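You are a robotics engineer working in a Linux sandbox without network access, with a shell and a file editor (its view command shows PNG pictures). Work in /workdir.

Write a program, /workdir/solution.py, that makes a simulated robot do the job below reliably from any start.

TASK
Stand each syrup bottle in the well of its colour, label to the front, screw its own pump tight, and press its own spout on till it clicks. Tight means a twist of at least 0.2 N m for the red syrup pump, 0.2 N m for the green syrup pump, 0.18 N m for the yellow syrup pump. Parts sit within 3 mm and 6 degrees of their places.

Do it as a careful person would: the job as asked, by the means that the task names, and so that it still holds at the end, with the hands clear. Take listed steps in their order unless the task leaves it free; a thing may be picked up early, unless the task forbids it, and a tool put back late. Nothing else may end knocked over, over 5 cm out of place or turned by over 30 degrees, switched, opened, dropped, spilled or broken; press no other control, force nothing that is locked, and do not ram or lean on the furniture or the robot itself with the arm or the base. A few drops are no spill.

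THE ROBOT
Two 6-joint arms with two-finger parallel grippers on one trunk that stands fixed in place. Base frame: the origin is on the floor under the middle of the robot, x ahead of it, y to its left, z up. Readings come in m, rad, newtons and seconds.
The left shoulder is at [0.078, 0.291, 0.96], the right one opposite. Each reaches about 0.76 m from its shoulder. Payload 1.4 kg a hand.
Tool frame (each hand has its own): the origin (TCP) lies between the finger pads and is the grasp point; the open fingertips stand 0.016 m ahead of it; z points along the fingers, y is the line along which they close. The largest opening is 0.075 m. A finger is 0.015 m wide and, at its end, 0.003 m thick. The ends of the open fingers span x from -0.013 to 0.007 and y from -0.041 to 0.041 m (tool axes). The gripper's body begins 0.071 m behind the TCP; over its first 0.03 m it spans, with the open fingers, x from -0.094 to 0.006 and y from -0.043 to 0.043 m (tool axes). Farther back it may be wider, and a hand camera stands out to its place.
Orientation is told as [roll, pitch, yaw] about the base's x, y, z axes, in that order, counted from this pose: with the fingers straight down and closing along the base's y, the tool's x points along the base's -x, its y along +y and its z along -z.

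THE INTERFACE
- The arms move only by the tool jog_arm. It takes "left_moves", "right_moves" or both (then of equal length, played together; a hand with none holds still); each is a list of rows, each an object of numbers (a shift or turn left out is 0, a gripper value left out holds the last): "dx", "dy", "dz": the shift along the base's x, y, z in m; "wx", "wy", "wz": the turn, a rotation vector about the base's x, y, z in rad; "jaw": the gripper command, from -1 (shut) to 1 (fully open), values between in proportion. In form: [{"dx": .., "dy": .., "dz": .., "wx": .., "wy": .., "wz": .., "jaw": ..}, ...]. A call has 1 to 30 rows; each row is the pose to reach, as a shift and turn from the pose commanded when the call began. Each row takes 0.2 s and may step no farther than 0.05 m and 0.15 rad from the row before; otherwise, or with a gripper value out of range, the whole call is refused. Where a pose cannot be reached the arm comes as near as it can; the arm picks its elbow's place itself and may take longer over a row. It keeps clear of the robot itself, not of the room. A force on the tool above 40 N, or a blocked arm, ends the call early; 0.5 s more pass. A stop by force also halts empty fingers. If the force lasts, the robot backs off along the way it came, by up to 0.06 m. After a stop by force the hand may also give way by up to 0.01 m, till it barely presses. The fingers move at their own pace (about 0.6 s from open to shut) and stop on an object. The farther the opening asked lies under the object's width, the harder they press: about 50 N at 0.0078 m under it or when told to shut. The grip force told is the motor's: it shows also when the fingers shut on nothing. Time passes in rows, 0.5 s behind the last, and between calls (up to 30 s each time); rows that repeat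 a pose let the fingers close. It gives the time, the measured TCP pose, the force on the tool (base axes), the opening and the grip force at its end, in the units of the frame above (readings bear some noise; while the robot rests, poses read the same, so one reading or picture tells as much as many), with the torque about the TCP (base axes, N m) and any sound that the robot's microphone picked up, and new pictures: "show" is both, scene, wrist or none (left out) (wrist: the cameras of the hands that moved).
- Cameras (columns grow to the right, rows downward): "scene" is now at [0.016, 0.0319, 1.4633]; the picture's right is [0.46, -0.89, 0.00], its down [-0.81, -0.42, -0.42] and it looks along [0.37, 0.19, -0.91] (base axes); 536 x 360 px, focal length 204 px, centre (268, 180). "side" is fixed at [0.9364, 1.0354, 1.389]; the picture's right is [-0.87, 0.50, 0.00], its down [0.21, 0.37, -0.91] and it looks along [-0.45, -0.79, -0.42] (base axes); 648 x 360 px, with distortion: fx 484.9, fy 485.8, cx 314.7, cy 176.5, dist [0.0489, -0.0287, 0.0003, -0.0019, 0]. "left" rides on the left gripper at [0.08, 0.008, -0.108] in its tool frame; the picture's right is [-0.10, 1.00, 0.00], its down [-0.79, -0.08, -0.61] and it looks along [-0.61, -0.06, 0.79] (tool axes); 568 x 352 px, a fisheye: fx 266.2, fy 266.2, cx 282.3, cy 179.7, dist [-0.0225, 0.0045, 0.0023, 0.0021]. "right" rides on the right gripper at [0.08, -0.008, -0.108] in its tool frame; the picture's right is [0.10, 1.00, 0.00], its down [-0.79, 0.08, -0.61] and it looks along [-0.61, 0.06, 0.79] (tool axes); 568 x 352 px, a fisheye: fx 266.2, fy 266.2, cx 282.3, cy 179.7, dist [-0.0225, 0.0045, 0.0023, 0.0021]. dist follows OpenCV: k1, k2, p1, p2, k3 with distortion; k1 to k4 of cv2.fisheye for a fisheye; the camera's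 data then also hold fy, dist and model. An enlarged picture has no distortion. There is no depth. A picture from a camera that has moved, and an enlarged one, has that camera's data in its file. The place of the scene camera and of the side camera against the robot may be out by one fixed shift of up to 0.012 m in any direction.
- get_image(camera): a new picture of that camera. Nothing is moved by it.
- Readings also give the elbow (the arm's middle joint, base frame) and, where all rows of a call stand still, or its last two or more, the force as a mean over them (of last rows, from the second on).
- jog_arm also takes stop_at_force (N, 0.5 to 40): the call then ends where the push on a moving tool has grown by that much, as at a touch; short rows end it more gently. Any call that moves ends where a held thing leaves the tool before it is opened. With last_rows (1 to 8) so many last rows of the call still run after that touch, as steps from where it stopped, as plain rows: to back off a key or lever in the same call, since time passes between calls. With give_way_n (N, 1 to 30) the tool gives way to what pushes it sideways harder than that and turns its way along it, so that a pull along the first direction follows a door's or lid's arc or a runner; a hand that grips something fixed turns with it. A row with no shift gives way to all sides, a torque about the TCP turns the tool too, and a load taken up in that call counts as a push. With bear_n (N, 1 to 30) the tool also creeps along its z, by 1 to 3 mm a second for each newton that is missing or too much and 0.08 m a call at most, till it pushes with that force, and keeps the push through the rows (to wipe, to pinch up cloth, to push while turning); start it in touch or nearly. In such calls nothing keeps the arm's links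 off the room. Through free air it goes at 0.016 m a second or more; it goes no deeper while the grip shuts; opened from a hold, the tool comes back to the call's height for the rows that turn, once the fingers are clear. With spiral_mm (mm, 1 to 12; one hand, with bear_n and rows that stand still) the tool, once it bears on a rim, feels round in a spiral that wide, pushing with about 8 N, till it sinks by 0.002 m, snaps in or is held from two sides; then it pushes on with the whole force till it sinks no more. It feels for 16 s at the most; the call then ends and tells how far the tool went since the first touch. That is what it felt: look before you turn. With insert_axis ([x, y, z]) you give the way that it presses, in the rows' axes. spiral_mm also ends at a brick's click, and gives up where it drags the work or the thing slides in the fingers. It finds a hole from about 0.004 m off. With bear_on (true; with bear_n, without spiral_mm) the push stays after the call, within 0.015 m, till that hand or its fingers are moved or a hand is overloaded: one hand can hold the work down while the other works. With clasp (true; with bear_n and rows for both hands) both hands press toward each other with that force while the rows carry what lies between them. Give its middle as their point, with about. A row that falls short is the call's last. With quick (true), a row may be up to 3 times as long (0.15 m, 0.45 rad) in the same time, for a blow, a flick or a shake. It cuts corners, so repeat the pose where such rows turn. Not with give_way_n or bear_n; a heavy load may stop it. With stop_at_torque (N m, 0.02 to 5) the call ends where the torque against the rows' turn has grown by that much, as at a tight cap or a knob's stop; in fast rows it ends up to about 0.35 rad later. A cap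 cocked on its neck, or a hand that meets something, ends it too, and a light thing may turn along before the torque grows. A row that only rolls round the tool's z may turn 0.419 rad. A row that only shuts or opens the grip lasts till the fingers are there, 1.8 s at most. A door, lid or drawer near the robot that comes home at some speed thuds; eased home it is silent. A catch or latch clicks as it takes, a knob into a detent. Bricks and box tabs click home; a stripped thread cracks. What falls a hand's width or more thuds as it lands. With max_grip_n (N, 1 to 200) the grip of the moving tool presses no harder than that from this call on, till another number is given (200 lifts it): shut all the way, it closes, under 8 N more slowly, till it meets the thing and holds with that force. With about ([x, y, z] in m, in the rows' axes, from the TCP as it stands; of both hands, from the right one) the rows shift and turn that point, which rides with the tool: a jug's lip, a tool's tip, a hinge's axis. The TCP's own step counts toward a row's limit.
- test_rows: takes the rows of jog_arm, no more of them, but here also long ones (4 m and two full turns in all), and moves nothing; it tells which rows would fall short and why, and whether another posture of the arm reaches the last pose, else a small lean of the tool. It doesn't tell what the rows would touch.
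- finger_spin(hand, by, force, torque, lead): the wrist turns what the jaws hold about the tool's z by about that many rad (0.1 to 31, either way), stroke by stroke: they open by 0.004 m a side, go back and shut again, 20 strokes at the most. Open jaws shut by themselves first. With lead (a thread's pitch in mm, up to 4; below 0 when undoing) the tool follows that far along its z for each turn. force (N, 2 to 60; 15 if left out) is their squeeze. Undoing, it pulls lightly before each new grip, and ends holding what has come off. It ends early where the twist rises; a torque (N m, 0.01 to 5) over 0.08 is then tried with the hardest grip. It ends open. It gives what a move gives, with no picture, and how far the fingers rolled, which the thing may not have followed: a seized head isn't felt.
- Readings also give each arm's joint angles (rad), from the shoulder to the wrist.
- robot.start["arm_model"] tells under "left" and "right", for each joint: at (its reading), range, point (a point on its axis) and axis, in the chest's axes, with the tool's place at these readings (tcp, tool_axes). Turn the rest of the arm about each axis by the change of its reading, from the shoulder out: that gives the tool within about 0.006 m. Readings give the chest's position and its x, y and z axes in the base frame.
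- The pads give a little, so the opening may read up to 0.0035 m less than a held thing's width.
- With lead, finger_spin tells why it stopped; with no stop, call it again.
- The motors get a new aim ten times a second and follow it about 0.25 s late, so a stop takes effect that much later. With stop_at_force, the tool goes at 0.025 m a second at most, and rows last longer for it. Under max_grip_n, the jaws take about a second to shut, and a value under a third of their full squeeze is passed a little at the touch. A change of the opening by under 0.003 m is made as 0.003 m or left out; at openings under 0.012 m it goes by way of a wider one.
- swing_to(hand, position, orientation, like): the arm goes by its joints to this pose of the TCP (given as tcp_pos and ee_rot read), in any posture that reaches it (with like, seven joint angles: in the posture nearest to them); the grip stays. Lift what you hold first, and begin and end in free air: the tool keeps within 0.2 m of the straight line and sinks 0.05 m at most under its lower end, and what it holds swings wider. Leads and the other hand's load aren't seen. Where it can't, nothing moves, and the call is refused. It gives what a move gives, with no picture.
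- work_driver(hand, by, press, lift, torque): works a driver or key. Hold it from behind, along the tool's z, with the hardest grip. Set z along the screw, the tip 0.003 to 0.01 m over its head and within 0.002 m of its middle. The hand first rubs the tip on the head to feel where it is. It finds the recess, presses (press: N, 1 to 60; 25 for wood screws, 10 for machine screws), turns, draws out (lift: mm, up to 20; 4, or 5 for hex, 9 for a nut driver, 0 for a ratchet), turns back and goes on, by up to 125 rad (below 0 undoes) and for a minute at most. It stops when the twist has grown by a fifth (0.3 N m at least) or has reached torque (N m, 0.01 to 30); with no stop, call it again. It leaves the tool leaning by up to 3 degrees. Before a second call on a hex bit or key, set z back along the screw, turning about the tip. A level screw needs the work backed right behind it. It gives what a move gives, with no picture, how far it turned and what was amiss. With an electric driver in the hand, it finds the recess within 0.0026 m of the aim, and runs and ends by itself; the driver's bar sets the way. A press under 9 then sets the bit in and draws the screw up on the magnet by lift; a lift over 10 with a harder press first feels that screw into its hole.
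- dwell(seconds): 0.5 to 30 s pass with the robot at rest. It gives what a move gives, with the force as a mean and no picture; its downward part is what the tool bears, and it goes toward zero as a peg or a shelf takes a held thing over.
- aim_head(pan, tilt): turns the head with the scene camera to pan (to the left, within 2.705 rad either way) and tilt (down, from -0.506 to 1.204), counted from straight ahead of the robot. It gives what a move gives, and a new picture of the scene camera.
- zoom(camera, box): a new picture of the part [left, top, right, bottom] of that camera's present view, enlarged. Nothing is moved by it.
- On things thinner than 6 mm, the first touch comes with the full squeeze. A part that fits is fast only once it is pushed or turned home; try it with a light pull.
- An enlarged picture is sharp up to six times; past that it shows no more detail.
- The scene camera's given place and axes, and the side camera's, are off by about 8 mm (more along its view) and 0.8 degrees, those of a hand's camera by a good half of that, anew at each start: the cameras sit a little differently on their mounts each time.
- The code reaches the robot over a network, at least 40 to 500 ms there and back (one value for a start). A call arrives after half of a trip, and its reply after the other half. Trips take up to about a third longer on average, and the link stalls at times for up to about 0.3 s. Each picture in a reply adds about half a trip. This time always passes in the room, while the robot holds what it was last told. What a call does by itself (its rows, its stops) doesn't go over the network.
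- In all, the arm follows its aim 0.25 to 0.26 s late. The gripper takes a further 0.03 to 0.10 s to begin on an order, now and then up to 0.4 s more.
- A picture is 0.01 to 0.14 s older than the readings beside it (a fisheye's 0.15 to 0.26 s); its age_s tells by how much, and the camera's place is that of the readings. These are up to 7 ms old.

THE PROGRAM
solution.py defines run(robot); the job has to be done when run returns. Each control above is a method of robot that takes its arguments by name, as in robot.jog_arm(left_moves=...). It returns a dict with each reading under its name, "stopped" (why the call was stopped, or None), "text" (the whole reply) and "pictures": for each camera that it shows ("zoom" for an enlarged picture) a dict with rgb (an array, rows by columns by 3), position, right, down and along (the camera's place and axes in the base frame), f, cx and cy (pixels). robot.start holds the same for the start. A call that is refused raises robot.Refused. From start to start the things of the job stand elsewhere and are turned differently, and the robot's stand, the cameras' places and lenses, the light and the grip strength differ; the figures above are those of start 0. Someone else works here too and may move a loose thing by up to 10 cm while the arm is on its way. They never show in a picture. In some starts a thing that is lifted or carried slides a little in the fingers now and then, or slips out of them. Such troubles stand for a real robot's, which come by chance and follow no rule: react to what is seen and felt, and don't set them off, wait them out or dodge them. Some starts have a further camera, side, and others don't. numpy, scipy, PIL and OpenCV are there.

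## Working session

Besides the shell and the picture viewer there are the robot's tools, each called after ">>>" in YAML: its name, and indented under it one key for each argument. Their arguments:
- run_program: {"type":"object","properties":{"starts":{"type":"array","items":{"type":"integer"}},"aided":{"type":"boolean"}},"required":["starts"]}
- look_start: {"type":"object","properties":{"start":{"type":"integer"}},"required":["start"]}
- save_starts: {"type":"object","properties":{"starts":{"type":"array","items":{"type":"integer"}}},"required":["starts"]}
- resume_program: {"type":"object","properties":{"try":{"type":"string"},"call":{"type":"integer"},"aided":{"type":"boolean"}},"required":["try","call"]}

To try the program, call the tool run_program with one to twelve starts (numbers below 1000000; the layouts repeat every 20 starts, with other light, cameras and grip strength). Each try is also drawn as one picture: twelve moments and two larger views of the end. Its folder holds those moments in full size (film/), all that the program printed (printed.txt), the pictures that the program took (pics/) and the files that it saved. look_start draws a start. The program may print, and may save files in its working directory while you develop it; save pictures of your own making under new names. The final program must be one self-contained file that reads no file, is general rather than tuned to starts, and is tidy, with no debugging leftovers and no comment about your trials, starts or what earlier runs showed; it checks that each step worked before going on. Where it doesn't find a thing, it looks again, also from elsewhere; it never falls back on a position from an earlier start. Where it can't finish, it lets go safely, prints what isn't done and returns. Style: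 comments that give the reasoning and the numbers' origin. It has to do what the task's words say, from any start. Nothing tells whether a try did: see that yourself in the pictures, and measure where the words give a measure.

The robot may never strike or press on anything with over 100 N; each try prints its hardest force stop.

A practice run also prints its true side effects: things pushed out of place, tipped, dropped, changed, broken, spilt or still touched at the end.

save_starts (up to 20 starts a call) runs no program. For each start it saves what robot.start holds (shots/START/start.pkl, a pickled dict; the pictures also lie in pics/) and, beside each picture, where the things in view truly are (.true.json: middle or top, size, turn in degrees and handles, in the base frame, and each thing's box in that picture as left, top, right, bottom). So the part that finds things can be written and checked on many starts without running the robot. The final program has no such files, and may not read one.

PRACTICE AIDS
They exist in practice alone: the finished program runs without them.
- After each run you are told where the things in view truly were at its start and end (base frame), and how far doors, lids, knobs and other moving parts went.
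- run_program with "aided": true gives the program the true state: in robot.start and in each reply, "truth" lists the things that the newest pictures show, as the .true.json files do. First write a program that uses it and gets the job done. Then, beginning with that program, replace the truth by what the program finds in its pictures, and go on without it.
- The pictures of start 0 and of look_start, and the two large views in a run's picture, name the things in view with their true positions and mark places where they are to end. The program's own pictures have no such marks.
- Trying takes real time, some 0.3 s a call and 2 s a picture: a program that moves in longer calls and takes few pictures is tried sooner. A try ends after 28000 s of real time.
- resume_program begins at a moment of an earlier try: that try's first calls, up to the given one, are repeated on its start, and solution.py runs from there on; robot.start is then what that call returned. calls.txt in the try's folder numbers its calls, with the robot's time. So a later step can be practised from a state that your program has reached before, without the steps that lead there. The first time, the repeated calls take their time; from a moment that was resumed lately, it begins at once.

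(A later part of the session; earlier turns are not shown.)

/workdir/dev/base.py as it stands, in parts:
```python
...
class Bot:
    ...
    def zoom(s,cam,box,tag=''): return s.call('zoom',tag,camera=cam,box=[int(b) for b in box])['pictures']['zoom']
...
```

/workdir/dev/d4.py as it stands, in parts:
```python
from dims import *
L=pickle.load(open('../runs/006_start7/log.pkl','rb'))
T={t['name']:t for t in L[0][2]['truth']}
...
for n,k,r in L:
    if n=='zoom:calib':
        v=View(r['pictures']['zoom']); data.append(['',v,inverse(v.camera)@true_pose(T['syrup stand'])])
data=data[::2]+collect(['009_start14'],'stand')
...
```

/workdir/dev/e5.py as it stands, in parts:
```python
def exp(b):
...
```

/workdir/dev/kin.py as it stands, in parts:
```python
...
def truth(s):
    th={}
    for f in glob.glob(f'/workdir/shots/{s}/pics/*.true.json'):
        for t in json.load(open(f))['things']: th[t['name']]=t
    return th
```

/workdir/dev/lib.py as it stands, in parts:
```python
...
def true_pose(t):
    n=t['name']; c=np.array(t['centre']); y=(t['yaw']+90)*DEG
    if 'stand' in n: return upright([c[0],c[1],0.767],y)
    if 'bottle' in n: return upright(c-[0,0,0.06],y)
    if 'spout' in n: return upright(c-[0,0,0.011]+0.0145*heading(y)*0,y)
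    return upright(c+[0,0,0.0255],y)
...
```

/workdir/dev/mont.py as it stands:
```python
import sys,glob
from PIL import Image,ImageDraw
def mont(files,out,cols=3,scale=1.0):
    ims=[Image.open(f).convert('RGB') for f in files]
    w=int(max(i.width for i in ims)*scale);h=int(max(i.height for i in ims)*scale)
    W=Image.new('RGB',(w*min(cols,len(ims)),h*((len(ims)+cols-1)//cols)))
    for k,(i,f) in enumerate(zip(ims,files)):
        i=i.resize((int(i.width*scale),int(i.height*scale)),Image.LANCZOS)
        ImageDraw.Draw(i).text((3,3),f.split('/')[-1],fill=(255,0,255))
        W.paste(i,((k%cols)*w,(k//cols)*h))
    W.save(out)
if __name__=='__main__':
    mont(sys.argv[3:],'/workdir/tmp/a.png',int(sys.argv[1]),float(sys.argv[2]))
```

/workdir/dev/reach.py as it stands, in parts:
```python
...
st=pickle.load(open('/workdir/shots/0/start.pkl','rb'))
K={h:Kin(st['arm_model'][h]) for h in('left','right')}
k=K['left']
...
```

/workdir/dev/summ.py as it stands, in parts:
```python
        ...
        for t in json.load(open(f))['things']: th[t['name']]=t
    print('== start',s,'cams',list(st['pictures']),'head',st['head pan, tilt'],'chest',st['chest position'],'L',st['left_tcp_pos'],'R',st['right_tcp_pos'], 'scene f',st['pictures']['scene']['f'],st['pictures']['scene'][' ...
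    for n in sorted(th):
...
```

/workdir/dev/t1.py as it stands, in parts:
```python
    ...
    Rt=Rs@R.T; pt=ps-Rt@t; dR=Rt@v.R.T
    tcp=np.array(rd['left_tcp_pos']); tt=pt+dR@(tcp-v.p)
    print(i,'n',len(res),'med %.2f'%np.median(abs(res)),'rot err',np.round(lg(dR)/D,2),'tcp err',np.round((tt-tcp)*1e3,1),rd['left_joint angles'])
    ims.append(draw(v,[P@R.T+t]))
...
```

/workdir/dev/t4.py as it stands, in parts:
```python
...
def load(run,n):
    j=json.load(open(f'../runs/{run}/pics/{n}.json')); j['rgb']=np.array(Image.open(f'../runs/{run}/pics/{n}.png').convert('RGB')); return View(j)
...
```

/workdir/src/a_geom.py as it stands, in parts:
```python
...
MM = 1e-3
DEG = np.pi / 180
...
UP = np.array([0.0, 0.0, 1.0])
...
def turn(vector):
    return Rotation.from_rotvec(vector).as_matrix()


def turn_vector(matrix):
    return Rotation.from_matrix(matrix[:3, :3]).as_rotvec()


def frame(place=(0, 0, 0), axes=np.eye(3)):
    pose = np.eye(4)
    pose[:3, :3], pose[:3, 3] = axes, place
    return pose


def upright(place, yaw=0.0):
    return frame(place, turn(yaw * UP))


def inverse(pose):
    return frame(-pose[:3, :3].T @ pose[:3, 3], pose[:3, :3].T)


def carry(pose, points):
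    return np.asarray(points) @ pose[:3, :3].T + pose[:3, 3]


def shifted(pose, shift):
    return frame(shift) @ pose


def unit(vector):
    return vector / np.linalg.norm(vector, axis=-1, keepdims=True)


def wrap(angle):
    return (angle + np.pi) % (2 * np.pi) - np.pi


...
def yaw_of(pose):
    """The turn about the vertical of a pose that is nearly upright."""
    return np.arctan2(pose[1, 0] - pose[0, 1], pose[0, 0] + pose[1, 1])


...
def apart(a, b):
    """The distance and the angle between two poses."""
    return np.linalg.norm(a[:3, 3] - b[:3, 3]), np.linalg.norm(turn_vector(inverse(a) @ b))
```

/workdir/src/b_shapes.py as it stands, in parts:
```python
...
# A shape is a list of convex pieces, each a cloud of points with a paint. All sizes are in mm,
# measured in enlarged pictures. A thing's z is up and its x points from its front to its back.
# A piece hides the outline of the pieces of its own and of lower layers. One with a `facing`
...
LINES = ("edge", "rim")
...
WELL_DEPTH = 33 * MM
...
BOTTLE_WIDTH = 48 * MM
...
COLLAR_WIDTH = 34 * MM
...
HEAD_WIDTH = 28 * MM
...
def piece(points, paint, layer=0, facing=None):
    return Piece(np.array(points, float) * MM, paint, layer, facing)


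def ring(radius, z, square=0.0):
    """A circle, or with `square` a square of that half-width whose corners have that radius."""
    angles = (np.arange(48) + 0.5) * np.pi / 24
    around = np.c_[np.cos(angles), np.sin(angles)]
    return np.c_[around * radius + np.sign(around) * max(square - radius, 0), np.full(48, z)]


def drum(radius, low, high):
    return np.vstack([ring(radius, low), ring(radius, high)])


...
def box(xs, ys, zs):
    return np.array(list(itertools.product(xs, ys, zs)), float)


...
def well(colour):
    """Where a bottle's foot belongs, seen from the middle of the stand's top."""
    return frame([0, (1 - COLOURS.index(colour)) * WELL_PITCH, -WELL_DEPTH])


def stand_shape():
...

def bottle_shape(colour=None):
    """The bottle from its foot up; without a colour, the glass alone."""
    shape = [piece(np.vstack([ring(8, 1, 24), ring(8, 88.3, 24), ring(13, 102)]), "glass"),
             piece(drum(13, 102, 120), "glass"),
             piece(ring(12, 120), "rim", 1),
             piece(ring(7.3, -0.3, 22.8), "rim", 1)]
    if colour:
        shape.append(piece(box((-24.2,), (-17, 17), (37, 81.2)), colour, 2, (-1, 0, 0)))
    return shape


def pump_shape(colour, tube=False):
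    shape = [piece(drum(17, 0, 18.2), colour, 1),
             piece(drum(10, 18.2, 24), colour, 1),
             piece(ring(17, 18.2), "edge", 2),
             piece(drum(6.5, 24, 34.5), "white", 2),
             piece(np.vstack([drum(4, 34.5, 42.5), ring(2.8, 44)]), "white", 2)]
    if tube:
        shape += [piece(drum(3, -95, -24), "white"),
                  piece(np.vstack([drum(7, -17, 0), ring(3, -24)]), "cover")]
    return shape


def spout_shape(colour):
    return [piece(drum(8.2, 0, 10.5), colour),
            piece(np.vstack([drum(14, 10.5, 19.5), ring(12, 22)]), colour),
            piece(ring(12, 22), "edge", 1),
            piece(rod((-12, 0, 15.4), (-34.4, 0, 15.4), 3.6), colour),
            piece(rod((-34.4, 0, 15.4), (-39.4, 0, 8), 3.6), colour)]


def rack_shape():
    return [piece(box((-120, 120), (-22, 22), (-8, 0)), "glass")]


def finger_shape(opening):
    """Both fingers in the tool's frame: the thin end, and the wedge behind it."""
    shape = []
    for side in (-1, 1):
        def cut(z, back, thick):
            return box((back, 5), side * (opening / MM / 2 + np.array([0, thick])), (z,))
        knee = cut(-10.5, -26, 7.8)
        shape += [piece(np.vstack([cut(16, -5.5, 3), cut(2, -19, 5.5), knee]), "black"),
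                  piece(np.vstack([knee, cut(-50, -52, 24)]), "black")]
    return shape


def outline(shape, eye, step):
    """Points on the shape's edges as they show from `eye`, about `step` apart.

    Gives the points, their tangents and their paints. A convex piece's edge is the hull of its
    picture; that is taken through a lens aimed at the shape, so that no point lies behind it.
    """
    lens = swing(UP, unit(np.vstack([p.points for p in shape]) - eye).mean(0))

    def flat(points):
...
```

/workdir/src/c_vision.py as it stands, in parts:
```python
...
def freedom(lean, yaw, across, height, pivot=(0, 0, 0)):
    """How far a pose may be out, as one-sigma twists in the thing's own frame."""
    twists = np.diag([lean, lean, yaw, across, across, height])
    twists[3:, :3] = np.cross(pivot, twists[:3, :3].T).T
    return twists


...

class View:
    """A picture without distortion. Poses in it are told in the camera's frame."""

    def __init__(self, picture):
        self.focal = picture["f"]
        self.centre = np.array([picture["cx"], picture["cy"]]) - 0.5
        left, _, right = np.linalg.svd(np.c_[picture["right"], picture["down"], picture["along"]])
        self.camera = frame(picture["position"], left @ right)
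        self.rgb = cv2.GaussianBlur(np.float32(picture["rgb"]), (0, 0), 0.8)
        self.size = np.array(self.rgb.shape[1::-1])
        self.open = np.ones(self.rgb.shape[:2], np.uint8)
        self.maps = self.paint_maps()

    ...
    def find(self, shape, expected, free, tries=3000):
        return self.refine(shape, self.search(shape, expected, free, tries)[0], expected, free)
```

View /workdir/tmp/a.png

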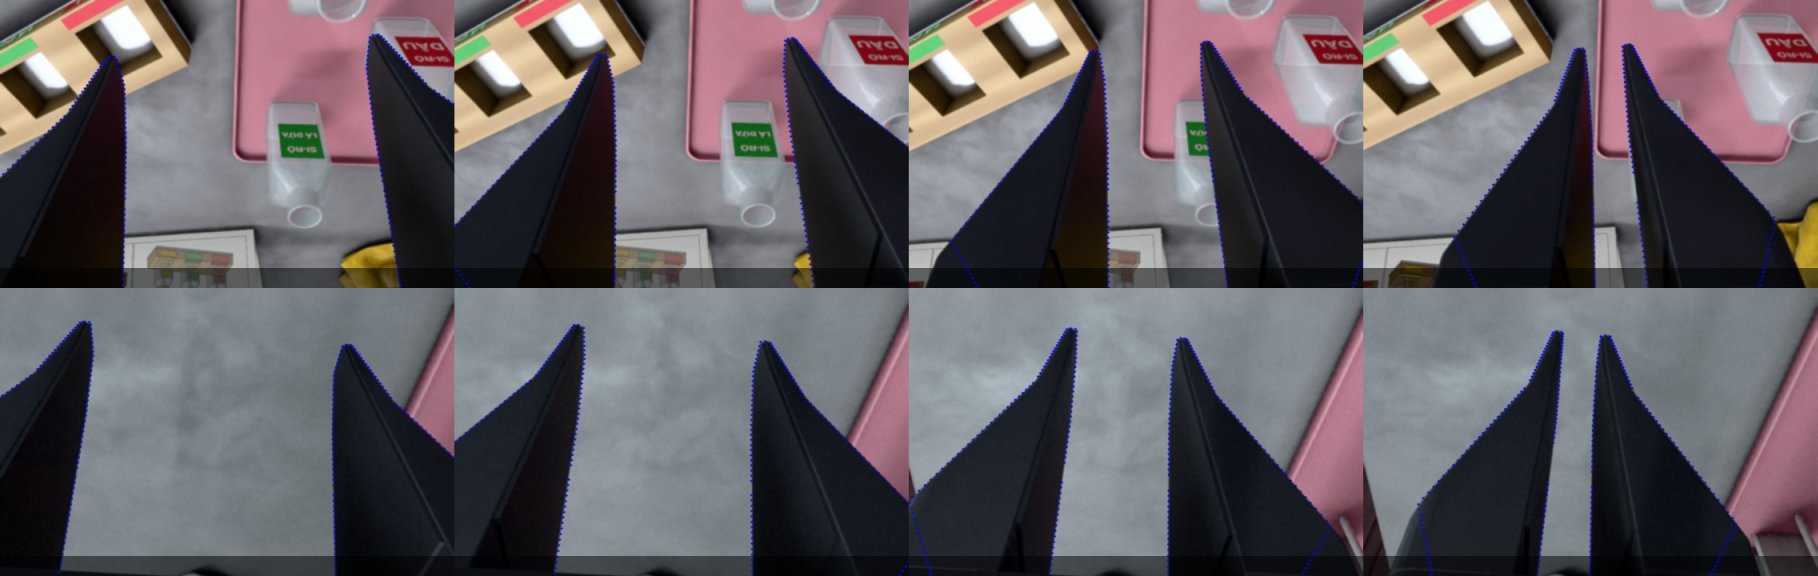

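```bash
cd /workdir; python3 - <<'E'
s=open('src/b_shapes.py').read()
a=s.index('def finger_shape'); b=s.index('def outline')
s=s[:a]+'''def finger_shape(opening):
    """Both fingers in the tool's frame: the thin end, and the wedge behind it."""
    shape = []
    for side in (-1, 1):
        def cut(z, back, inner, outer):
            return box((back, 5), side * (opening / MM / 2 + np.array([inner, outer])), (z,))
        knee = cut(-11, -31, 1, 7.7)
        shape += [piece(np.vstack([cut(16, -6, 0.1, 2.8), cut(2, -18.5, 0.1, 4), knee]), "black"),
                  piece(np.vstack([knee, cut(-50, -63, 2.9, 23.8)]), "black")]
    return shape


'''+s[b:]
open('src/b_shapes.py','w').write(s)
E
cat > src/d_arm.py <<'E'
# ---------------------------------------------------------------- the arms

def angle_about(axis, start, end):
    """The turn about an axis that takes one direction nearest to another."""
    return np.arctan2(np.cross(start, end) @ axis,
                      (start * end).sum(-1) - (start @ axis) * (end @ axis))


def each(matrices, vectors):
    return (matrices @ np.asarray(vectors)[..., None])[..., 0]


class Joints:
    """An arm's chain: a turntable, three parallel hinges, and two wrist axes that cross."""

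    def __init__(self, model, chest):
        real = np.any(model["axis"], axis=1)
        self.points = carry(chest, model["point"])[real]
        self.axes = unit(np.array(model["axis"])[real] @ chest[:3, :3].T)
        self.limits = (np.array(model["range"]) - np.array(model["at"])[:, None])[real]
        self.tool = chest @ frame(model["tcp"], squared(np.transpose(model["tool_axes"])))
        last = self.axes[5]
        self.wrist = self.points[5] + last * ((self.points[4] - self.points[5]) @ last)

    def angles(self, poses):
        """The joints' changes from the model's posture for many tool poses; NaN if too far."""
        base, shoulder, elbow, knuckle = self.points[:4]
        table, hinge, _, _, fifth, sixth = self.axes
        moves = poses @ inverse(self.tool)
        wrist = each(moves[:, :3, :3], self.wrist) + moves[:, :3, 3]
        q1 = angle_about(table, self.wrist - base, wrist - base)
        back = turn(-q1[:, None] * table)
        wrist, axes = base + each(back, wrist - base), back @ moves[:, :3, :3]
        side = np.sign(np.cross(hinge, sixth) @ fifth)
        pitch = angle_about(hinge, fifth, side * np.cross(hinge, axes @ sixth))
        pitched = turn(pitch[:, None] * hinge)
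        axes = pitched.transpose(0, 2, 1) @ axes
        q5 = angle_about(fifth, sixth, axes @ sixth)
        q6 = angle_about(sixth, fifth, turn(-q5[:, None] * fifth) @ axes @ fifth)
        span = wrist + pitched @ (knuckle - self.wrist) - shoulder
        upper, fore = elbow - shoulder, knuckle - elbow
        bend = angle_about(hinge, upper, fore)
        cosine = ((span ** 2).sum(1) - upper @ upper - fore @ fore) / (
            2 * np.linalg.norm(upper) * np.linalg.norm(fore))
        q3 = np.sign(bend) * np.arccos(np.clip(cosine, -1, 1)) - bend
        q2 = angle_about(hinge, upper + turn(q3[:, None] * hinge) @ fore, span)
        angles = np.c_[q1, q2, q3, wrap(pitch - q2 - q3), q5, q6]
        return np.where(abs(cosine[:, None]) < 1, angles, np.nan)

    def poses(self, angles):
        poses = np.tile(self.tool, (len(angles), 1, 1))
        for point, axis, angle in zip(self.points[::-1], self.axes[::-1], angles.T[::-1]):
            axes = turn(angle[:, None] * axis)
            poses[:, :3, 3] -= point
            poses[:, :3] = axes @ poses[:, :3]
            poses[:, :3, 3] += point
        return poses
E
python3 - <<'E'
s=open('/workdir/src/a_geom.py').read()
s=s.replace('''def frame(''','''def squared(axes):
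    """The rotation that is nearest to these rounded axes."""
    left, _, right = np.linalg.svd(axes)
    return left @ right


def frame(''',1)
open('/workdir/src/a_geom.py','w').write(s)
s=open('/workdir/src/c_vision.py').read()
s=s.replace('''        left, _, right = np.linalg.svd(np.c_[picture["right"], picture["down"], picture["along"]])
        self.camera = frame(picture["position"], left @ right)
''','''        self.camera = camera_of(picture)
''')
s=s.replace('''class View:''','''def camera_of(picture):
    return frame(picture["position"],
                 squared(np.c_[picture["right"], picture["down"], picture["along"]]))


class View:''')
open('/workdir/src/c_vision.py','w').write(s)
E
cd dev; cat > t8.py <<'E'
from lib import *
L=pickle.load(open('../runs/006_start7/log.pkl','rb')); st=L[0][2]
T={t['name']:t for t in st['truth']}
J=Joints(st['arm_model']['left'],frame(st['chest position'],np.transpose(st['chest axes'])))
last={};R=[];H=[];Q=[]
S=true_pose(T['syrup stand'])
m=np.array([6.7295,4.8916,-4.6162,-0.5649,0.0499,-0.1818])
for n,k,r in L:
    last.update(r)
    if n=='zoom:calib':
        rd=frame(last['left_tcp_pos'],Rotation.from_euler('xyz',last['left_ee_rot']).as_matrix()@np.diag([-1.,1,-1]))
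        v=View(r['pictures']['zoom']); f=v.find(stand_shape(),inverse(v.camera)@S,freedom(3*DEG,3*DEG,.015,.01))
        E=inverse(v.camera)@rd; c=inverse(E)[:3,3]; Rm=turn(m[3:]*DEG); E=E@frame(c-Rm@c+m[:3]*MM,Rm)
        R.append(rd); H.append(S@inverse(f.pose)@E); Q.append(np.array(last['left_joint angles'])[[0,1,3,4,5,6]]-np.array(st['arm_model']['left']['at'])[[0,1,3,4,5,6]])
R=np.array(R);H=np.array(H);Q=np.array(Q)
print('ik-read',np.abs(J.angles(R)-Q).max(0)/DEG, np.abs(J.poses(J.angles(R))-R).max())
dq=J.angles(H)-J.angles(R); print(np.c_[dq/DEG,Q/DEG].round(1))
print(np.array([np.r_[(h-r)[:3,3]*1e3,turn_vector(h@inverse(r))/DEG] for h,r in zip(H,R)]).round(1))
wt=carry(inverse(J.tool),J.wrist); print('wrist',wt)
for name in ('tcp','wrist','joint'):
    e=[]
    for i in range(len(R)):
        for j in range(len(R)):
            if i==j: continue
            if name=='joint': P=J.poses(J.angles(R[j:j+1])+dq[i])[0]
            else:
                F=frame(wt if name=='wrist' else (0,0,0)); a,b,c=R[i]@F,H[i]@F,R[j]@F
                P=frame(c[:3,3]+b[:3,3]-a[:3,3],b[:3,:3]@a[:3,:3].T@c[:3,:3])@inverse(F)
            e.append(apart(P,H[j]))
    e=np.array(e); print(name,np.sqrt((e**2).mean(0))/[MM,DEG])
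E
python3 t8.py
```

```text
ik-read [0.0974 0.1222 0.182  0.1468 0.0704 0.0816] 5.9514770434743874e-05
[[ -0.9   1.9  -2.6   2.8  -0.3  -0.6  60.1  25.1 -11.8 -24.4  10.4  81.2]
 [ -1.    2.   -2.5   3.1   0.1  -0.1  60.1  23.9  -9.4 -29.    2.6  43.2]
 [ -0.8   1.7  -2.2   2.8   0.4  -0.   59.9  23.8  -9.8 -28.1  -7.5   4. ]
 [ -1.2   1.6  -1.4   2.4  -0.5  -1.   60.9  11.3  11.5 -52.    4.   41.6]
 [ -0.8   3.1  -5.1   3.5   0.   -0.5  59.1  39.7 -34.9  -6.    0.   41.4]
 [ -0.8   2.1  -2.7   4.   -0.2  -0.1  48.3   6.2  14.7 -35.4  -0.5  31.5]
 [ -1.    1.7  -1.9   2.5  -0.1  -1.   69.8  19.7  -3.6 -31.4   4.   51.1]
 [ -0.9   1.9  -3.1   3.6   0.1  -0.3  57.3  36.6 -16.5 -35.1   1.9  40.1]
 [ -0.9   2.2  -3.6   3.6  -0.4  -0.8  57.3  38.1 -19.5 -30.    9.8  78.1]
 [ -0.8   2.4  -3.9   3.6  -0.3  -1.   57.3  40.  -22.9 -22.   13.7 108.5]]
[[ 1.2  6.3 -1.9  0.8  2.1  0.3]
 [ 0.5  8.  -2.8  1.3  2.3  0.9]
 [ 0.5  7.6 -2.   1.4  1.9  0.9]
 [-0.1  8.7 -6.3  1.2  2.4  0.1]
 [ 5.8  3.8  0.1  0.6  1.3  0.3]
 [-3.1  5.  -0.   0.6  3.4  0.7]
 [ 1.6  7.4 -3.   1.4  1.9  0. ]
 [ 0.6  8.3 -1.6  1.1  2.2  0.6]
 [ 1.4  6.2 -1.1  0.7  2.2  0. ]
 [ 1.4  5.6 -1.5  0.7  2.3 -0.1]]
wrist [-0.0441 -0.0001 -0.1663]
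tcp [4.5871 1.0232]
wrist [4.098  1.0232]
joint [6.0095 0.9432]
```

```bash
cd /workdir; python3 - <<'E'
s=open('src/d_arm.py').read()
s=s[:s.index('    def angles(self, poses):')]+'''    def room(self, poses):
        """For many tool poses, how far the joints stay from their limits; below 0 if out of reach."""
'''+s[s.index('        base, shoulder, elbow, knuckle'):s.index('        angles = np.c_[q1')]+'''        angles = np.c_[q1, q2, q3, wrap(pitch - q2 - q3), q5, q6]
        room = np.minimum(angles - self.limits[:, 0], self.limits[:, 1] - angles).min(1)
        # A nearly straight elbow follows small corrections badly, so 20 degrees count as its limit.
        return np.minimum(room, np.arccos(np.clip(cosine, -1, 1)) - 20 * DEG)


class Arm:
    """One arm. Its true pose is its reading plus an error, which every look measures anew."""

    def __init__(self, robot, side):
        self.robot, self.side = robot, side
        start = robot.start
        chest = frame(start["chest position"], np.transpose(start["chest axes"]))
        self.joints = Joints(start["arm_model"][side], chest)
        self.base = self.joints.points[0]
        self.error = np.zeros(6)
        self.note(start)
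        self.picture = start["pictures"].get(side) or robot.get_image(camera=side)["pictures"][side]
        self.camera = inverse(self.reading) @ camera_of(self.picture)

    def note(self, reply):
        def value(name):
            return np.array(reply[f"{self.side}_{name}"])
        self.reading = frame(value("tcp_pos"),
                             Rotation.from_euler("xyz", value("ee_rot")).as_matrix() @ FINGERS_DOWN)
        self.opening, self.force, self.torque = value("grip_width"), value("force"), value("ft_torque")
        return reply

    @property
    def pose(self):
        return nudged(self.reading, self.error)

    def locate(self, pose):
        self.error = offset(self.reading, pose)

    def room(self, poses):
        return self.joints.room(nudged(poses, -self.error))

    def jog(self, offsets, opening=None, **options):
        """Plays rows that are given as offsets, in as many calls as it takes."""
        jaw = {} if opening is None else {"jaw": float(np.clip(2 * opening / WIDEST - 1, -1, 1))}
        origin = np.eye(4)
        for first in range(0, len(offsets), 30):
            poses = [nudged(np.eye(4), o) for o in offsets[first:first + 30]]
            rows = [dict(zip(("dx", "dy", "dz", "wx", "wy", "wz"), offset(origin, p).tolist()), **jaw)
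                    for p in poses]
            reply = self.note(self.robot.jog_arm(**{self.side + "_moves": rows}, **options))
            if reply["stopped"]:
                break
            origin = poses[-1]
        return reply

    def move(self, poses, pace=30 * MM, **options):
        """Goes through these poses, by about `pace` a row.

        Rows count from the last command, but they are reckoned from the reading. So each move
        also makes up for the sag and the friction that the one before has left.
        """
        path = [self.reading] + [nudged(pose, -self.error) for pose in poses]
        offsets = [offset(self.reading, p) for p in between(path, pace, min(0.14, 5 * pace))]
        return self.jog(offsets, **options)

    def settle(self, pose, within=1 * MM):
        """Comes to rest at a pose close by, in spite of the joints' friction."""
        for _ in range(4):
            distance, angle = apart(self.pose, pose)
            if distance < within and angle < within / 0.1:
                break
            self.move([pose], 10 * MM)

    def grip(self, opening, **options):
        return self.jog(np.zeros((3, 6)), opening, **options)

    def view(self, points, margin):
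        """An enlarged picture of these points and of `margin` around them."""
        rays = carry(inverse(self.pose @ self.camera), points)
        sideways = np.linalg.norm(rays[:, :2], axis=1, keepdims=True) + 1e-9
        # In a fisheye the distance from the centre goes with the angle.
        pixels = rays[:, :2] / sideways * np.arctan2(sideways, rays[:, 2:]) * self.picture["f"]
        pixels += self.picture["cx"], self.picture["cy"]
        spare = margin / np.linalg.norm(rays, axis=1).mean() * self.picture["f"]
        size = np.array(self.picture["rgb"].shape[1::-1])
        # The picture's far sides would stretch the rest out of all use.
        side = np.array([size[0] / 5, 0])
        low = np.clip(pixels.min(0) - spare, side, size - side - 60)
        high = np.clip(pixels.max(0) + spare, low + 60, size - side)
        box_ = [int(v) for v in np.r_[low, high]]
        return View(self.robot.zoom(camera=self.side, box=box_)["pictures"]["zoom"])
'''
s=s.replace('''def angle_about(''','''FINGERS_DOWN = np.diag([-1.0, 1.0, -1.0])
WIDEST = 75 * MM


def angle_about(''',1)
s=s.replace('''def each(matrices, vectors):
    return (matrices @ np.asarray(vectors)[..., None])[..., 0]


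''','')
open('src/d_arm.py','w').write(s)
s=open('src/a_geom.py').read()
s=s.replace('''def shifted(pose, shift):
    return frame(shift) @ pose
''','''def each(matrices, vectors):
    return (matrices @ vectors[..., None])[..., 0]


def raised(pose, height):
    return frame(height * UP) @ pose


def offset(start, end):
    """The shift and the turn (about the pose's own origin, in base axes) between two poses."""
    return np.r_[end[:3, 3] - start[:3, 3], turn_vector(end[:3, :3] @ start[:3, :3].T)]


def nudged(poses, by):
    poses = poses.copy()
    poses[..., :3, 3] += by[:3]
    poses[..., :3, :3] = turn(by[3:]) @ poses[..., :3, :3]
    return poses


def between(path, shift, angle):
    """Poses along a path, without its first, no farther apart than this shift and angle."""
    poses = []
    for start, end in zip(path, path[1:]):
        steps = max(1, int(np.ceil(max(np.divide(apart(start, end), (shift, angle))))))
        poses += [nudged(start, offset(start, end) * (k + 1) / steps) for k in range(steps)]
    return poses
''')
open('src/a_geom.py','w').write(s)
E
cat > dev/t9.py <<'E'
from lib import *
st=pickle.load(open('../shots/0/start.pkl','rb'))
J=Joints(st['arm_model']['right'],frame(st['chest position'],np.transpose(st['chest axes'])))
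rs=np.arange(0.2,0.8,0.005)
for z in (0.75,0.85,0.9,0.97,1.02):
  for rel in (0,45,90):
    row=[]
    for t in (0,10,20,30,40,50,60):
        R=turn(rel*DEG*UP)@turn([0,-t*DEG,0])@FINGERS_DOWN
        P=np.array([frame([0.06+r,-0.3,z],R) for r in rs]); ok=J.room(P)>6*DEG
        row.append('%.2f-%.2f'%(rs[ok].min(),rs[ok].max()) if ok.any() else '    -    ')
    print(z,'%2d'%rel,*row)
E
cd dev; python3 t9.py
```

```text
0.75  0 0.20-0.48 0.20-0.52 0.20-0.56 0.22-0.60 0.26-0.64 0.29-0.68 0.35-0.71
0.75 45 0.20-0.49 0.20-0.52 0.20-0.55 0.20-0.58 0.20-0.61 0.22-0.63 0.22-0.65
0.75 90 0.20-0.52 0.20-0.52 0.20-0.52 0.20-0.52 0.24-0.51 0.39-0.50     -    
0.85  0 0.20-0.46 0.20-0.50 0.20-0.55 0.20-0.59 0.20-0.63 0.26-0.67 0.31-0.71
0.85 45 0.20-0.47 0.20-0.50 0.20-0.53 0.20-0.56 0.20-0.59 0.20-0.62 0.20-0.65
0.85 90 0.20-0.50 0.20-0.50 0.20-0.50 0.20-0.50 0.24-0.49 0.39-0.47     -    
0.9  0 0.20-0.44 0.20-0.49 0.20-0.53 0.20-0.58 0.20-0.62 0.20-0.66 0.26-0.70
0.9 45 0.20-0.45 0.20-0.49 0.20-0.52 0.20-0.55 0.20-0.58 0.20-0.61 0.20-0.64
0.9 90 0.20-0.48 0.20-0.48 0.20-0.48 0.20-0.47 0.24-0.45 0.39-0.42     -    
0.97  0 0.20-0.37 0.20-0.45 0.20-0.50 0.20-0.54 0.20-0.59 0.20-0.64 0.20-0.68
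0.97 45 0.20-0.38 0.20-0.44 0.20-0.48 0.20-0.52 0.20-0.55 0.20-0.59 0.20-0.62
0.97 90 0.20-0.41 0.20-0.40 0.20-0.39 0.20-0.37     -         -         -    
1.02  0     -     0.20-0.38 0.20-0.46 0.20-0.51 0.20-0.56 0.20-0.61 0.20-0.66
1.02 45     -     0.20-0.36 0.20-0.44 0.20-0.48 0.20-0.52 0.20-0.56 0.20-0.60
1.02 90     -         -         -         -         -         -         -    
```

```bash
cd /workdir; python3 - <<'E'
s=open('src/b_shapes.py').read()
a=s.index('def bottle_shape'); b=s.index('def pump_shape')
s=s[:a]+'''def bottle_shape(colour=None, whole=True):
    """The bottle, or the part that shows above a well; without a colour, the glass alone."""
    low = 1 if whole else WELL_DEPTH / MM
    shape = [piece(np.vstack([ring(8, low, 24), ring(8, 88.3, 24), ring(13, 102)]), "glass"),
             piece(drum(13, 102, 120), "glass"),
             piece(ring(12, 120), "rim", 1)]
    if whole:
        shape.append(piece(ring(7.3, -0.3, 22.8), "rim", 1))
    if colour:
        shape.append(piece(box((-24.2,), (-17, 17), (37, 81.2)), colour, 2, (-1, 0, 0)))
    return shape


'''+s[b:]
s=s.replace('def pump_shape(colour, tube=False):\n','def pump_shape(colour, whole=True):\n    """The pump, or the part that shows above the rack or a bottle."""\n').replace('    if tube:\n','    if whole:\n')
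s=s.replace('''(-22, 22), (-8, 0)), "glass")''','''(-22, 22), (-8, 0)), "white")''')
open('src/b_shapes.py','w').write(s)
E
cat > src/e_things.py <<'E'
# ---------------------------------------------------------------- the things and the room they take

# How each kind is handled: its width between the pads, the pads' height on it, how far it must
# rise to come clear of a seat, the squeeze in N, and the hand's headings and tilts on it.
Kind = namedtuple("Kind", "width pads lift squeeze headings tilts")
KINDS = {
    "bottle": Kind(BOTTLE_WIDTH, 72 * MM, 45 * MM, 25, range(0, 360, 90), (10, 20, 30, 40)),
    "pump": Kind(COLLAR_WIDTH, 12 * MM, 118 * MM, 25, range(0, 360, 15), range(15, 50, 5)),
    # The nozzle has to pass between the fingers.
    "spout": Kind(HEAD_WIDTH, 16 * MM, 25 * MM, 25,
                  (-30, -15, 0, 15, 30, 150, 165, 180, 195, 210), (10, 20, 30, 40)),
}
PAD = np.array([1, 0, 10]) * MM     # where the fingers touch a thing, in the tool's frame
GAP = 24 * MM                       # how much wider than a thing the fingers come to it

Column = namedtuple("Column", "middle axes half radius top")


class Thing:
    """A part with its pose in the base frame, and the thing that it sits in or on, if any."""

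    def __init__(self, kind, colour, pose, seat=None):
        self.kind, self.colour, self.pose, self.seat = kind, colour, pose, seat

    def __str__(self):
        return f"the {self.colour} {self.kind}" if self.colour else f"the {self.kind}"

    @property
    def shape(self):
        if self.kind == "bottle":
            return bottle_shape(self.colour, whole=self.seat is None)
        if self.kind == "pump":
            return pump_shape(self.colour, whole=self.seat is None)
        if self.kind == "spout":
            return spout_shape(self.colour)
        return {"stand": stand_shape, "rack": rack_shape}[self.kind]()

    @property
    def points(self):
        return np.vstack([p.points for p in self.shape])

    def supports(self):
        return [self.seat] + self.seat.supports() if self.seat else []

    def columns(self):
        """Each solid piece as a rounded column, from its top down to the table."""
        for p in self.shape:
            if p.paint not in LINES and np.ptp(p.points[:, 2]) > 0 and p.facing is None:
                points = carry(self.pose, p.points)
                plan = np.float32(points[:, :2] / MM)
                middle, size, angle = cv2.minAreaRect(plan)
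                corners = size[0] * size[1] - cv2.contourArea(cv2.convexHull(plan))
                radius = min(np.sqrt(max(corners, 0) / (4 - np.pi)), min(size) / 2)
                yield Column(np.array(middle) * MM, turn(angle * DEG * UP)[:2, :2],
                             np.array(size) / 2 * MM, radius * MM, points[:, 2].max())


def hand_balls(opening):
    """The hand as balls (x, y, z, radius) in the tool's frame.

    Those far from the TCP are padded, as a turn of 3 degrees puts them 7 mm off.
    """
    balls = [(x, y, -83, 20) for x in (-84, -44, -4) for y in (-33, 0, 33)]
    balls += [(-10, 0, -65, 12), (45, 0, -115, 24), (80, -6, -108, 25), (80, 6, -108, 25)]
    for z, thick, xs in ((15, 3, (4, -5)), (2, 6, (3, -16)), (-11, 9, (1, -13, -27)),
                         (-30, 18, (-3, -22, -40)), (-50, 28, (-8, -30, -52))):
        balls += [(x, side * (opening / MM + thick) / 2, z, thick / 2)
                  for x in xs for side in (-1, 1)]
    return np.array(balls) * MM


def gaps(columns, poses, balls):
    """For each pose and column, the least gap to the balls; 0.05 m stands for any wider one."""
    result = np.full((len(poses), len(columns)), 0.05)
    spots = balls[:, :3] @ poses[:, :3, :3].transpose(0, 2, 1) + poses[:, None, :3, 3]
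    low, high = (spots - balls[:, 3:]).min(1), (spots + balls[:, 3:]).max(1)
    for k, column in enumerate(columns):
        reach = abs(column.axes) @ column.half + 0.05
        near = ((low < np.r_[column.middle + reach, column.top + 0.05]).all(1)
                & (high[:, :2] > column.middle - reach).all(1))
        out = abs((spots[near, :, :2] - column.middle) @ column.axes) - column.half + column.radius
        aside = np.hypot(*np.maximum(out, 0).transpose(2, 0, 1)) - column.radius
        above = spots[near, :, 2] - column.top
        gap = np.where((aside > 0) & (above > 0), np.hypot(aside, above), np.maximum(aside, above))
        result[near, k] = np.minimum((gap - balls[:, 3]).min(1, initial=1), 0.05)
    return result
E
cat > src/f_plan.py <<'E'
# ---------------------------------------------------------------- planning

LOOK_BACK = 90 * MM     # the first look at a thing is taken from this far behind its grip
LEAST_GAP = 2 * MM
LEAST_ROOM = 5 * DEG
RELAY_COST = 6          # what one more setting down is worth, against the costs of `strain`

Leg = namedtuple("Leg", "arm grip rest")
Rest = namedtuple("Rest", "pose seat")


class Setback(Exception):
    """A step has not worked."""


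def hand_axes(azimuth, tilt):
    """The hand facing along the azimuth, its fingers tilted that way from straight down."""
    return turn(azimuth * UP) @ turn([0, -tilt, 0]) @ FINGERS_DOWN


def grip_on(kind, azimuth, tilt):
    """The tool's pose in the frame of the thing that it grips."""
    return frame(KINDS[kind].pads * UP, hand_axes(azimuth, tilt)) @ frame(-PAD)


def backed(poses, distance):
    return poses @ frame([0, 0, -distance])


def strain(arm, hands, opening, columns, lift=0.0):
    """How awkward it is to come to each of these tool poses; infinite where it can't be done."""
    stations = [hands, backed(hands, LOOK_BACK / 2), backed(hands, LOOK_BACK)]
    room = np.min([arm.room(poses) for poses in stations + [raised(hands, lift)]], axis=0)
    cost = np.full(len(hands), np.inf)
    able = room > LEAST_ROOM
    gap = np.min([gaps(columns, poses[able], hand_balls(opening)) for poses in stations], axis=0)
    tilt = np.arccos(np.clip(-hands[able, 2, 2], -1, 1))
    # Near 25 degrees of tilt the camera sees a thing best, from the side and a little from above.
    cost[able] = (3 * np.exp((LEAST_ROOM - room[able]) / (5 * DEG))
                  + 3 * np.exp((LEAST_GAP - gap) / (6 * MM)).sum(1)
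                  + ((tilt - 25 * DEG) / (20 * DEG)) ** 2
                  + np.where(gap.min(1) < LEAST_GAP, np.inf, 0))
    return cost


def first_leg(arms, thing, goals, rests, columns):
    """The next carry on the cheapest way to one of the goals, with up to two rests between.

    A rest lets the other arm take the thing over, or the same arm take it from another side.
    """
    kind = KINDS[thing.kind]
    grips = np.array([grip_on(thing.kind, azimuth * DEG, tilt * DEG)
                      for azimuth in kind.headings for tilt in kind.tilts])

    def costs(places):
        """Indexed by place, and by arm and grip together."""
        hands = (np.array([place.pose for place in places])[:, None] @ grips).reshape(-1, 4, 4)
        return np.hstack([strain(arm, hands, kind.width + GAP, columns, kind.lift)
                          .reshape(len(places), -1) for arm in arms])

    taking, ending = costs([Rest(thing.pose, thing.seat)])[0], costs(goals)
    places, onward = goals, ending
    if rests and (taking + ending).min() > RELAY_COST:
        resting = costs(rests)
        places = goals + rests
        for _ in range(2):
            rest_of_way = (resting + onward.min(0)).min(1, keepdims=True)
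            onward = np.vstack([ending, resting + RELAY_COST + rest_of_way])
    total = taking + onward
    if not np.isfinite(total.min()):
        raise Setback(f"no arm can take {thing} to its place")
    place, way = np.unravel_index(total.argmin(), total.shape)
    return Leg(arms[way // len(grips)], grips[way % len(grips)], places[place])


def route(arm, goal, columns, balls):
    """A way through free air: up, across and down, as low and as straight as is clear."""
    ends = arm.pose, goal

    def facing(pose):
        """The hand's azimuth, counted from the arm's own so that it never wraps round."""
        out = pose[:2, 3] - arm.base[:2]
        own = np.arctan2(out[1], out[0])
        return own + wrap(np.arctan2(-pose[0, 1], pose[1, 1]) - own)

    def via(pose, height, inward):
        out = unit((pose[:3, 3] - arm.base) * [1, 1, 0])
        return frame(max(height - pose[2, 3], 0) * UP - inward * out) @ pose

    swung = facing(goal) - facing(ends[0])
    # A column that is near at either end may stay as near on the way.
    wanted = np.minimum(gaps(columns, np.array(ends), balls).min(0) - MM, 18 * MM)
    best, best_cost = None, np.inf
    for rise, inward in itertools.product(np.arange(-0.06, 0.2, 0.02), np.arange(0, 0.13, 0.04)):
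        height = max(pose[2, 3] for pose in ends) + rise
        first, last = (via(pose, height, inward) for pose in ends)
        halves = [nudged(pose, np.r_[0, 0, 0, sign * swung / 2 * UP])
                  for pose, sign in ((first, 1), (last, -1))]
        path = [ends[0], first, nudged(halves[0], offset(*halves) / 2), last, goal]
        poses = np.array(between(path, 10 * MM, 4 * DEG))
        lacking = max((wanted - gaps(columns, poses, balls).min(0)).max(), 0)
        cost = lacking / (10 * MM) + sum(apart(a, b)[0] for a, b in zip(path, path[1:]))
        reachable = arm.room(poses).min() > min(arm.room(np.array(ends)).min() - DEG, 2 * DEG)
        if reachable and lacking < 12 * MM and cost < best_cost:
            best, best_cost = path[1:], cost
    if best is None:
        raise Setback(f"the {arm.side} arm has no free way")
    return best
E
cat > dev/t10.py <<'E'
from lib import *
from kin import truth
class R: pass
TABLE=0.73
def world(s):
    T=truth(s); th={}
    for n,t in T.items():
        c=n.split()[0]; P=true_pose(t)
        if 'stand' in n: th['stand']=Thing('stand',None,P)
        elif 'tray' in n: continue
        elif 'bottle' in n: th['bottle',c]=Thing('bottle',c,P)
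        elif 'spout' in n: th['spout',c]=Thing('spout',c,P@frame([0.0145,0,0]))
        else: th['pump',c]=Thing('pump',c,P)
    d=th['pump','red'].pose[:3,3]-th['pump','green'].pose[:3,3]
    th['rack']=Thing('rack',None,upright(th['pump','yellow'].pose[:3,3],np.arctan2(d[1],d[0])))
    for c in COLOURS: th['pump',c].seat=th['rack']
    return th
for s in range(20):
    r=R(); r.start=pickle.load(open(f'../shots/{s}/start.pkl','rb')); arms=[Arm(r,'left'),Arm(r,'right')]
    try: th=world(s); [th[k,c] for k in KINDS for c in COLOURS]
    except KeyError as e: print(s,'missing',e); continue
    out=[];t0=time.time()
    for kind in KINDS:
        order=sorted(COLOURS,key=lambda c:-np.linalg.norm((th['stand'].pose@well(c))[:2,3]-[0.06,-0.3 if kind=='pump' else 0]))
        for c in order:
            t=th[kind,c]; W=th['stand'].pose@well(c)
            cols=[k for o in th.values() if o is not t for k in o.columns()]
            if kind=='bottle': goals=[Rest(W,th['stand'])]
            if kind=='pump': goals=[Rest(W@upright(0.108*UP,y*DEG),th['bottle',c]) for y in range(0,360,15)]
            if kind=='spout': goals=[Rest(raised(W,0.139),th['pump',c])]
            if kind=='pump': rests=[Rest(th['bottle',o].pose@upright(0.108*UP,y*DEG),th['bottle',o]) for y in range(0,360,15) for o in COLOURS if o!=c and th['pump',o].seat is th['rack']]
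            else:
                sp=np.array([frame([x,y,0.73]) for x in np.arange(0.34,0.56,0.04) for y in np.arange(-0.2,0.45,0.04)])
                sp=sp[gaps(cols,sp,np.zeros((1,4))).min(1)>0.045]
                rests=[Rest(p@upright((0,0,0),y*DEG),None) for p in sp for y in range(0,360,30)]
            txt=''
            for k in range(4):
                try: leg=first_leg(arms,t,goals,rests,cols)
                except Setback as e: txt+='FAIL'; t.pose,t.seat=goals[0]; break
                txt+=leg.arm.side[0].upper()+'%d'%round(np.arccos(-leg.grip[2,2])/DEG)
                t.pose,t.seat=leg.rest
                if any(leg.rest is g for g in goals): break
            out.append(c[0]+':'+txt)
    print(s,' '.join(out),'%.1fs'%(time.time()-t0),flush=True)
E
cd dev; python3 t10.py
```

```text
0 r:L20 g:L20 y:L20 r:R25L25 g:R40 y:R25 r:L30 g:L40 y:L40 1.1s
1 r:L20 g:L20 y:L20 r:R45 g:R35 y:R30 r:L20L30 g:L30L30 y:L30 3.0s
2 r:L30 g:L20 y:L30 r:R30L30 g:R40 y:R25 r:L40 g:L40 y:R40 1.0s
3 r:L30 g:L20 y:L30 r:R45 g:R30 y:R25 r:L40 g:FAIL y:R30L30 3.5s
4 r:L30 g:L20 y:L30 r:R35L35 g:L40 y:R35 r:L30 g:L40 y:R40 0.8s
5 r:L30 g:L20 y:L30 r:R40L35 g:R40 y:R25 r:L40 g:FAIL y:R30L30 3.9s
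6 y:L30 g:L30 r:L20 r:R40 g:R35 y:R30 y:R30 g:R30 r:L40 0.7s
7 y:L30 g:L30 r:L30 r:R40L30 g:R45 y:R40 y:R40 g:L30L30 r:L30 2.2s
8 y:L20 g:L30L30 r:L20 y:R45 g:R35 r:R30 y:R30L30 g:R40 r:R40 2.2s
9 r:L20 g:L20 y:L20 r:R30L25 g:R35 y:R25 r:L30 g:FAIL y:R30L30 3.7s
10 r:L20 g:L20 y:L30 r:R35L25 g:L35 y:R35 r:L30 g:L30 y:L40 1.0s
11 y:L20 g:L10 r:L20 y:R45 g:R35 r:R30 y:R40 g:L30L20 r:R30 2.1s
12 r:L20 g:L20 y:L20 r:R35L25 g:L35 y:R35 r:L30 g:L30 y:L40 1.0s
13 r:L30 g:L20 y:L30 r:R30L35 g:R35 y:R25 r:L30 g:L40 y:R30L30 2.3s
14 r:L20 g:L20 y:L30 r:R40L25 g:L35 y:R40 r:L30 g:L30L30 y:L40 2.2s
15 y:L20 g:L20L30 r:L10 y:R45 g:R30 r:R35 y:R30L30 g:R40 r:R40 2.2s
16 r:L20 g:L20 y:L30 r:R30L30 g:R35 y:R25 r:L40 g:L40 y:R40 0.9s
17 y:L20 g:L20L30 r:L10 y:R25L25 g:R35 r:R30 y:R30L30 g:R40 r:R40 2.4s
18 r:L30 g:L20L30 y:L20 r:R40 g:R35 y:R35 r:L30R40 g:R20R30 y:R30R30 4.9s
19 r:L30 g:L20 y:L30 r:R30L35 g:R45 y:R30 r:L40 g:L40 y:R30L30 2.3s
```

```bash
cd /workdir/dev; sed -n '1,/^    return th/p' t10.py > wl.py; cat > t11.py <<'E'
from wl import *
for s in (3,5,9):
    r=R(); r.start=pickle.load(open(f'../shots/{s}/start.pkl','rb')); arms=[Arm(r,'left'),Arm(r,'right')]
    th=world(s); t=th['spout','green']; print(s,t.pose[:3,3],yaw_of(t.pose)/DEG,'rack',th['rack'].pose[:3,3],yaw_of(th['rack'].pose)/DEG)
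    cols=[k for o in th.values() if o is not t for k in o.columns()]
    for arm in arms:
      for az in (-45,-30,-15,0,15,30,45,135,150,165,180,195,210,225):
        row=[]
        for tilt in (0,10,20,30,40,50):
            H=(t.pose@grip_on('spout',az*DEG,tilt*DEG))[None]
            g=min(gaps(cols,backed(H,d),hand_balls(0.052)).min() for d in (0,.045,.09)); rm=min(arm.room(backed(H,d))[0] for d in (0,.09))
            row.append('%4d/%3d'%(rm/DEG,g/MM) if rm>0 else '    -   ')
        if any('/' in x for x in row): print(arm.side,az,round(wrap(az*DEG+yaw_of(t.pose))/DEG),*row)
E
python3 t11.py
```

```text
3 [ 0.5291 -0.1927  0.734 ] 13.000000000000002 rack [ 0.502  -0.263   0.8325] -4.037710620977127
left -45 -32     -        -        -        -        -       6/-10
right -45 -32     -      27/-14   42/-13   55/ -6   54/  0   44/-10
right -30 -17     -      29/-12   48/ -9   62/ -6   57/ -3   46/ -7
right -15 -2     -      30/ -4   50/ -4   65/ -4   51/ -5   37/ -8
right 0 13     -      31/ -2   51/-14   65/-18   49/-20   34/-22
right 15 28     -      30/-10   50/-27   65/-39   51/-34   37/-34
right 30 43     -      29/ -5   47/-23   62/-25   58/-25   46/-36
right 45 58     -      27/-16   42/-22   55/-20   54/-20   44/-21
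5 [ 0.5435 -0.1613  0.734 ] -100.0 rack [ 0.537  -0.226   0.8325] 1.0109970523304028
left 30 -70     -        -        -        -        -       6/-20
left 45 -55     -        -        -        -        -      17/-25
right 0 -100    6/-16    1/-20     -        -        -        -   
right 15 -85   13/-14    5/-17     -        -        -        -   
right 30 -70    3/-22    8/-19    9/-14    5/  0     -        -   
right 45 -55     -      11/-23   22/-16   27/ -6   29/ -2   25/-25
right 135 35     -      18/-23   41/-37   57/-28   58/-38   44/-29
right 150 50     -      17/-17   39/-23   53/-24   60/-32   52/-27
right 165 65     -      15/ -9   35/-12   47/-19   53/-24   42/-23
right 180 80     -      13/-25   27/-20   35/-19   40/-26   36/-31
right 195 95     -      10/-18   16/-17   17/-19   15/-22    8/-24
right 210 110    9/ -3    6/ -4     -        -        -        -   
right 225 125   13/ -4    2/-19     -        -        -        -   
9 [ 0.4874 -0.1039  0.734 ] -38.0 rack [ 0.485  -0.177   0.8325] 0.0
left -45 -83     -        -        -       5/ 16   27/ 14   41/  2
left -30 -68     -        -        -      16/  7   37/  1   50/-16
left -15 -53     -        -        -      20/  0   41/ -2   55/-25
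left 0 -38     -        -        -      21/ -4   42/ -1   56/-19
left 15 -23     -        -        -      17/ -5   38/  0   52/  4
left 30 -8     -        -        -       9/ -4   30/ -2   44/  0
left 45 7     -        -        -        -      16/ -8   29/-11
right -45 -83   15/-19    9/-17    3/ -1     -        -        -   
right -30 -68   21/-18   19/-23   16/ -7    9/  7     -        -   
right -15 -53   18/-23   23/-14   25/-10   26/  0   22/ -2   13/-25
right 0 -38   15/-14   26/-14   34/-12   41/ -4   41/ -1   36/-19
right 15 -23    9/-17   29/-14   42/-11   54/ -5   53/  0   42/  4
right 30 -8    3/ -9   31/ -8   48/ -6   64/ -4   56/ -2   45/  0
right 45 7     -      33/ -2   52/ -4   64/ -6   49/ -8   36/-11
right 135 97   17/-22   24/-17   29/-22   31/-17   28/-20   21/-24
right 150 112   20/ -5   20/ -5   19/-15   15/-20    8/-25     -   
right 165 127   21/ -1   15/-22    8/-24     -        -        -   
right 180 142    5/ -2    0/-23     -        -        -        -   
```

```bash
cd /workdir/dev; sed -i "s/if o is not t for k/if o is not t and o.kind!='pump' for k/; s/if any('\/' in x for x in row)/if any('\/' in x and int(x[5:])>-6 for x in row)/" t11.py; python3 t11.py; python3 mont.py 2 1 $(ls ../runs/009_start14/pics/*zoom*.png | sed -n '3p;4p') 
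```

```text
3 [ 0.5291 -0.1927  0.734 ] 13.000000000000002 rack [ 0.502  -0.263   0.8325] -4.037710620977127
right -45 -32     -      27/-14   42/-13   55/ -6   54/  0   44/-10
right -30 -17     -      29/-12   48/ -9   62/ -6   57/ -3   46/ -7
right -15 -2     -      30/ -4   50/ -4   65/ -4   51/ -5   37/ -8
right 0 13     -      31/ -2   51/-14   65/-18   49/-20   34/-22
right 15 28     -      30/ -5   50/-23   65/-25   51/-25   37/-25
right 30 43     -      29/ -5   47/-23   62/-25   58/-24   46/-24
right 45 58     -      27/ -5   42/-20   55/-20   54/-20   44/-20
5 [ 0.5435 -0.1613  0.734 ] -100.0 rack [ 0.537  -0.226   0.8325] 1.0109970523304028
right 30 -70    3/-14    8/-14    9/-12    5/  0     -        -   
right 45 -55     -      11/-14   22/-14   27/ -6   29/ -2   25/-25
right 150 50     -      17/ -5   39/-23   53/-20   60/-24   52/-20
right 165 65     -      15/ -5   35/-12   47/-19   53/-20   42/-20
right 180 80     -      13/ -3   27/ -8   35/-19   40/-20   36/-20
right 195 95     -      10/ -2   16/ -5   17/-19   15/-20    8/-20
right 210 110    9/ 10    6/ -4     -        -        -        -   
right 225 125   13/ 10    2/ -5     -        -        -        -   
9 [ 0.4874 -0.1039  0.734 ] -38.0 rack [ 0.485  -0.177   0.8325] 0.0
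left -45 -83     -        -        -       5/ 16   27/ 14   41/  2
left -30 -68     -        -        -      16/  7   37/  1   50/-16
left -15 -53     -        -        -      20/  0   41/ -2   55/-25
left 0 -38     -        -        -      21/ -4   42/ -1   56/-19
left 15 -23     -        -        -      17/ -5   38/  0   52/  4
left 30 -8     -        -        -       9/ -4   30/ -2   44/  0
right -45 -83   15/-14    9/ -9    3/  3     -        -        -   
right -30 -68   21/-14   19/-14   16/ -5    9/  7     -        -   
right -15 -53   18/-14   23/-14   25/-10   26/  0   22/ -2   13/-25
right 0 -38   15/-14   26/-14   34/-12   41/ -4   41/ -1   36/-19
right 15 -23    9/-14   29/-14   42/-11   54/ -5   53/  0   42/  4
right 30 -8    3/ -9   31/ -8   48/ -6   64/ -4   56/ -2   45/  0
right 45 7     -      33/ -2   52/ -4   64/ -6   49/ -8   36/-11
right 135 97   17/ 10   24/ -4   29/ -7   31/-17   28/-20   21/-20
right 150 112   20/ 10   20/ -5   19/-15   15/-20    8/-20     -   
right 165 127   21/ 10   15/ -5    8/-23     -        -        -   
right 180 142    5/ 10    0/ -5     -        -        -        -   
```

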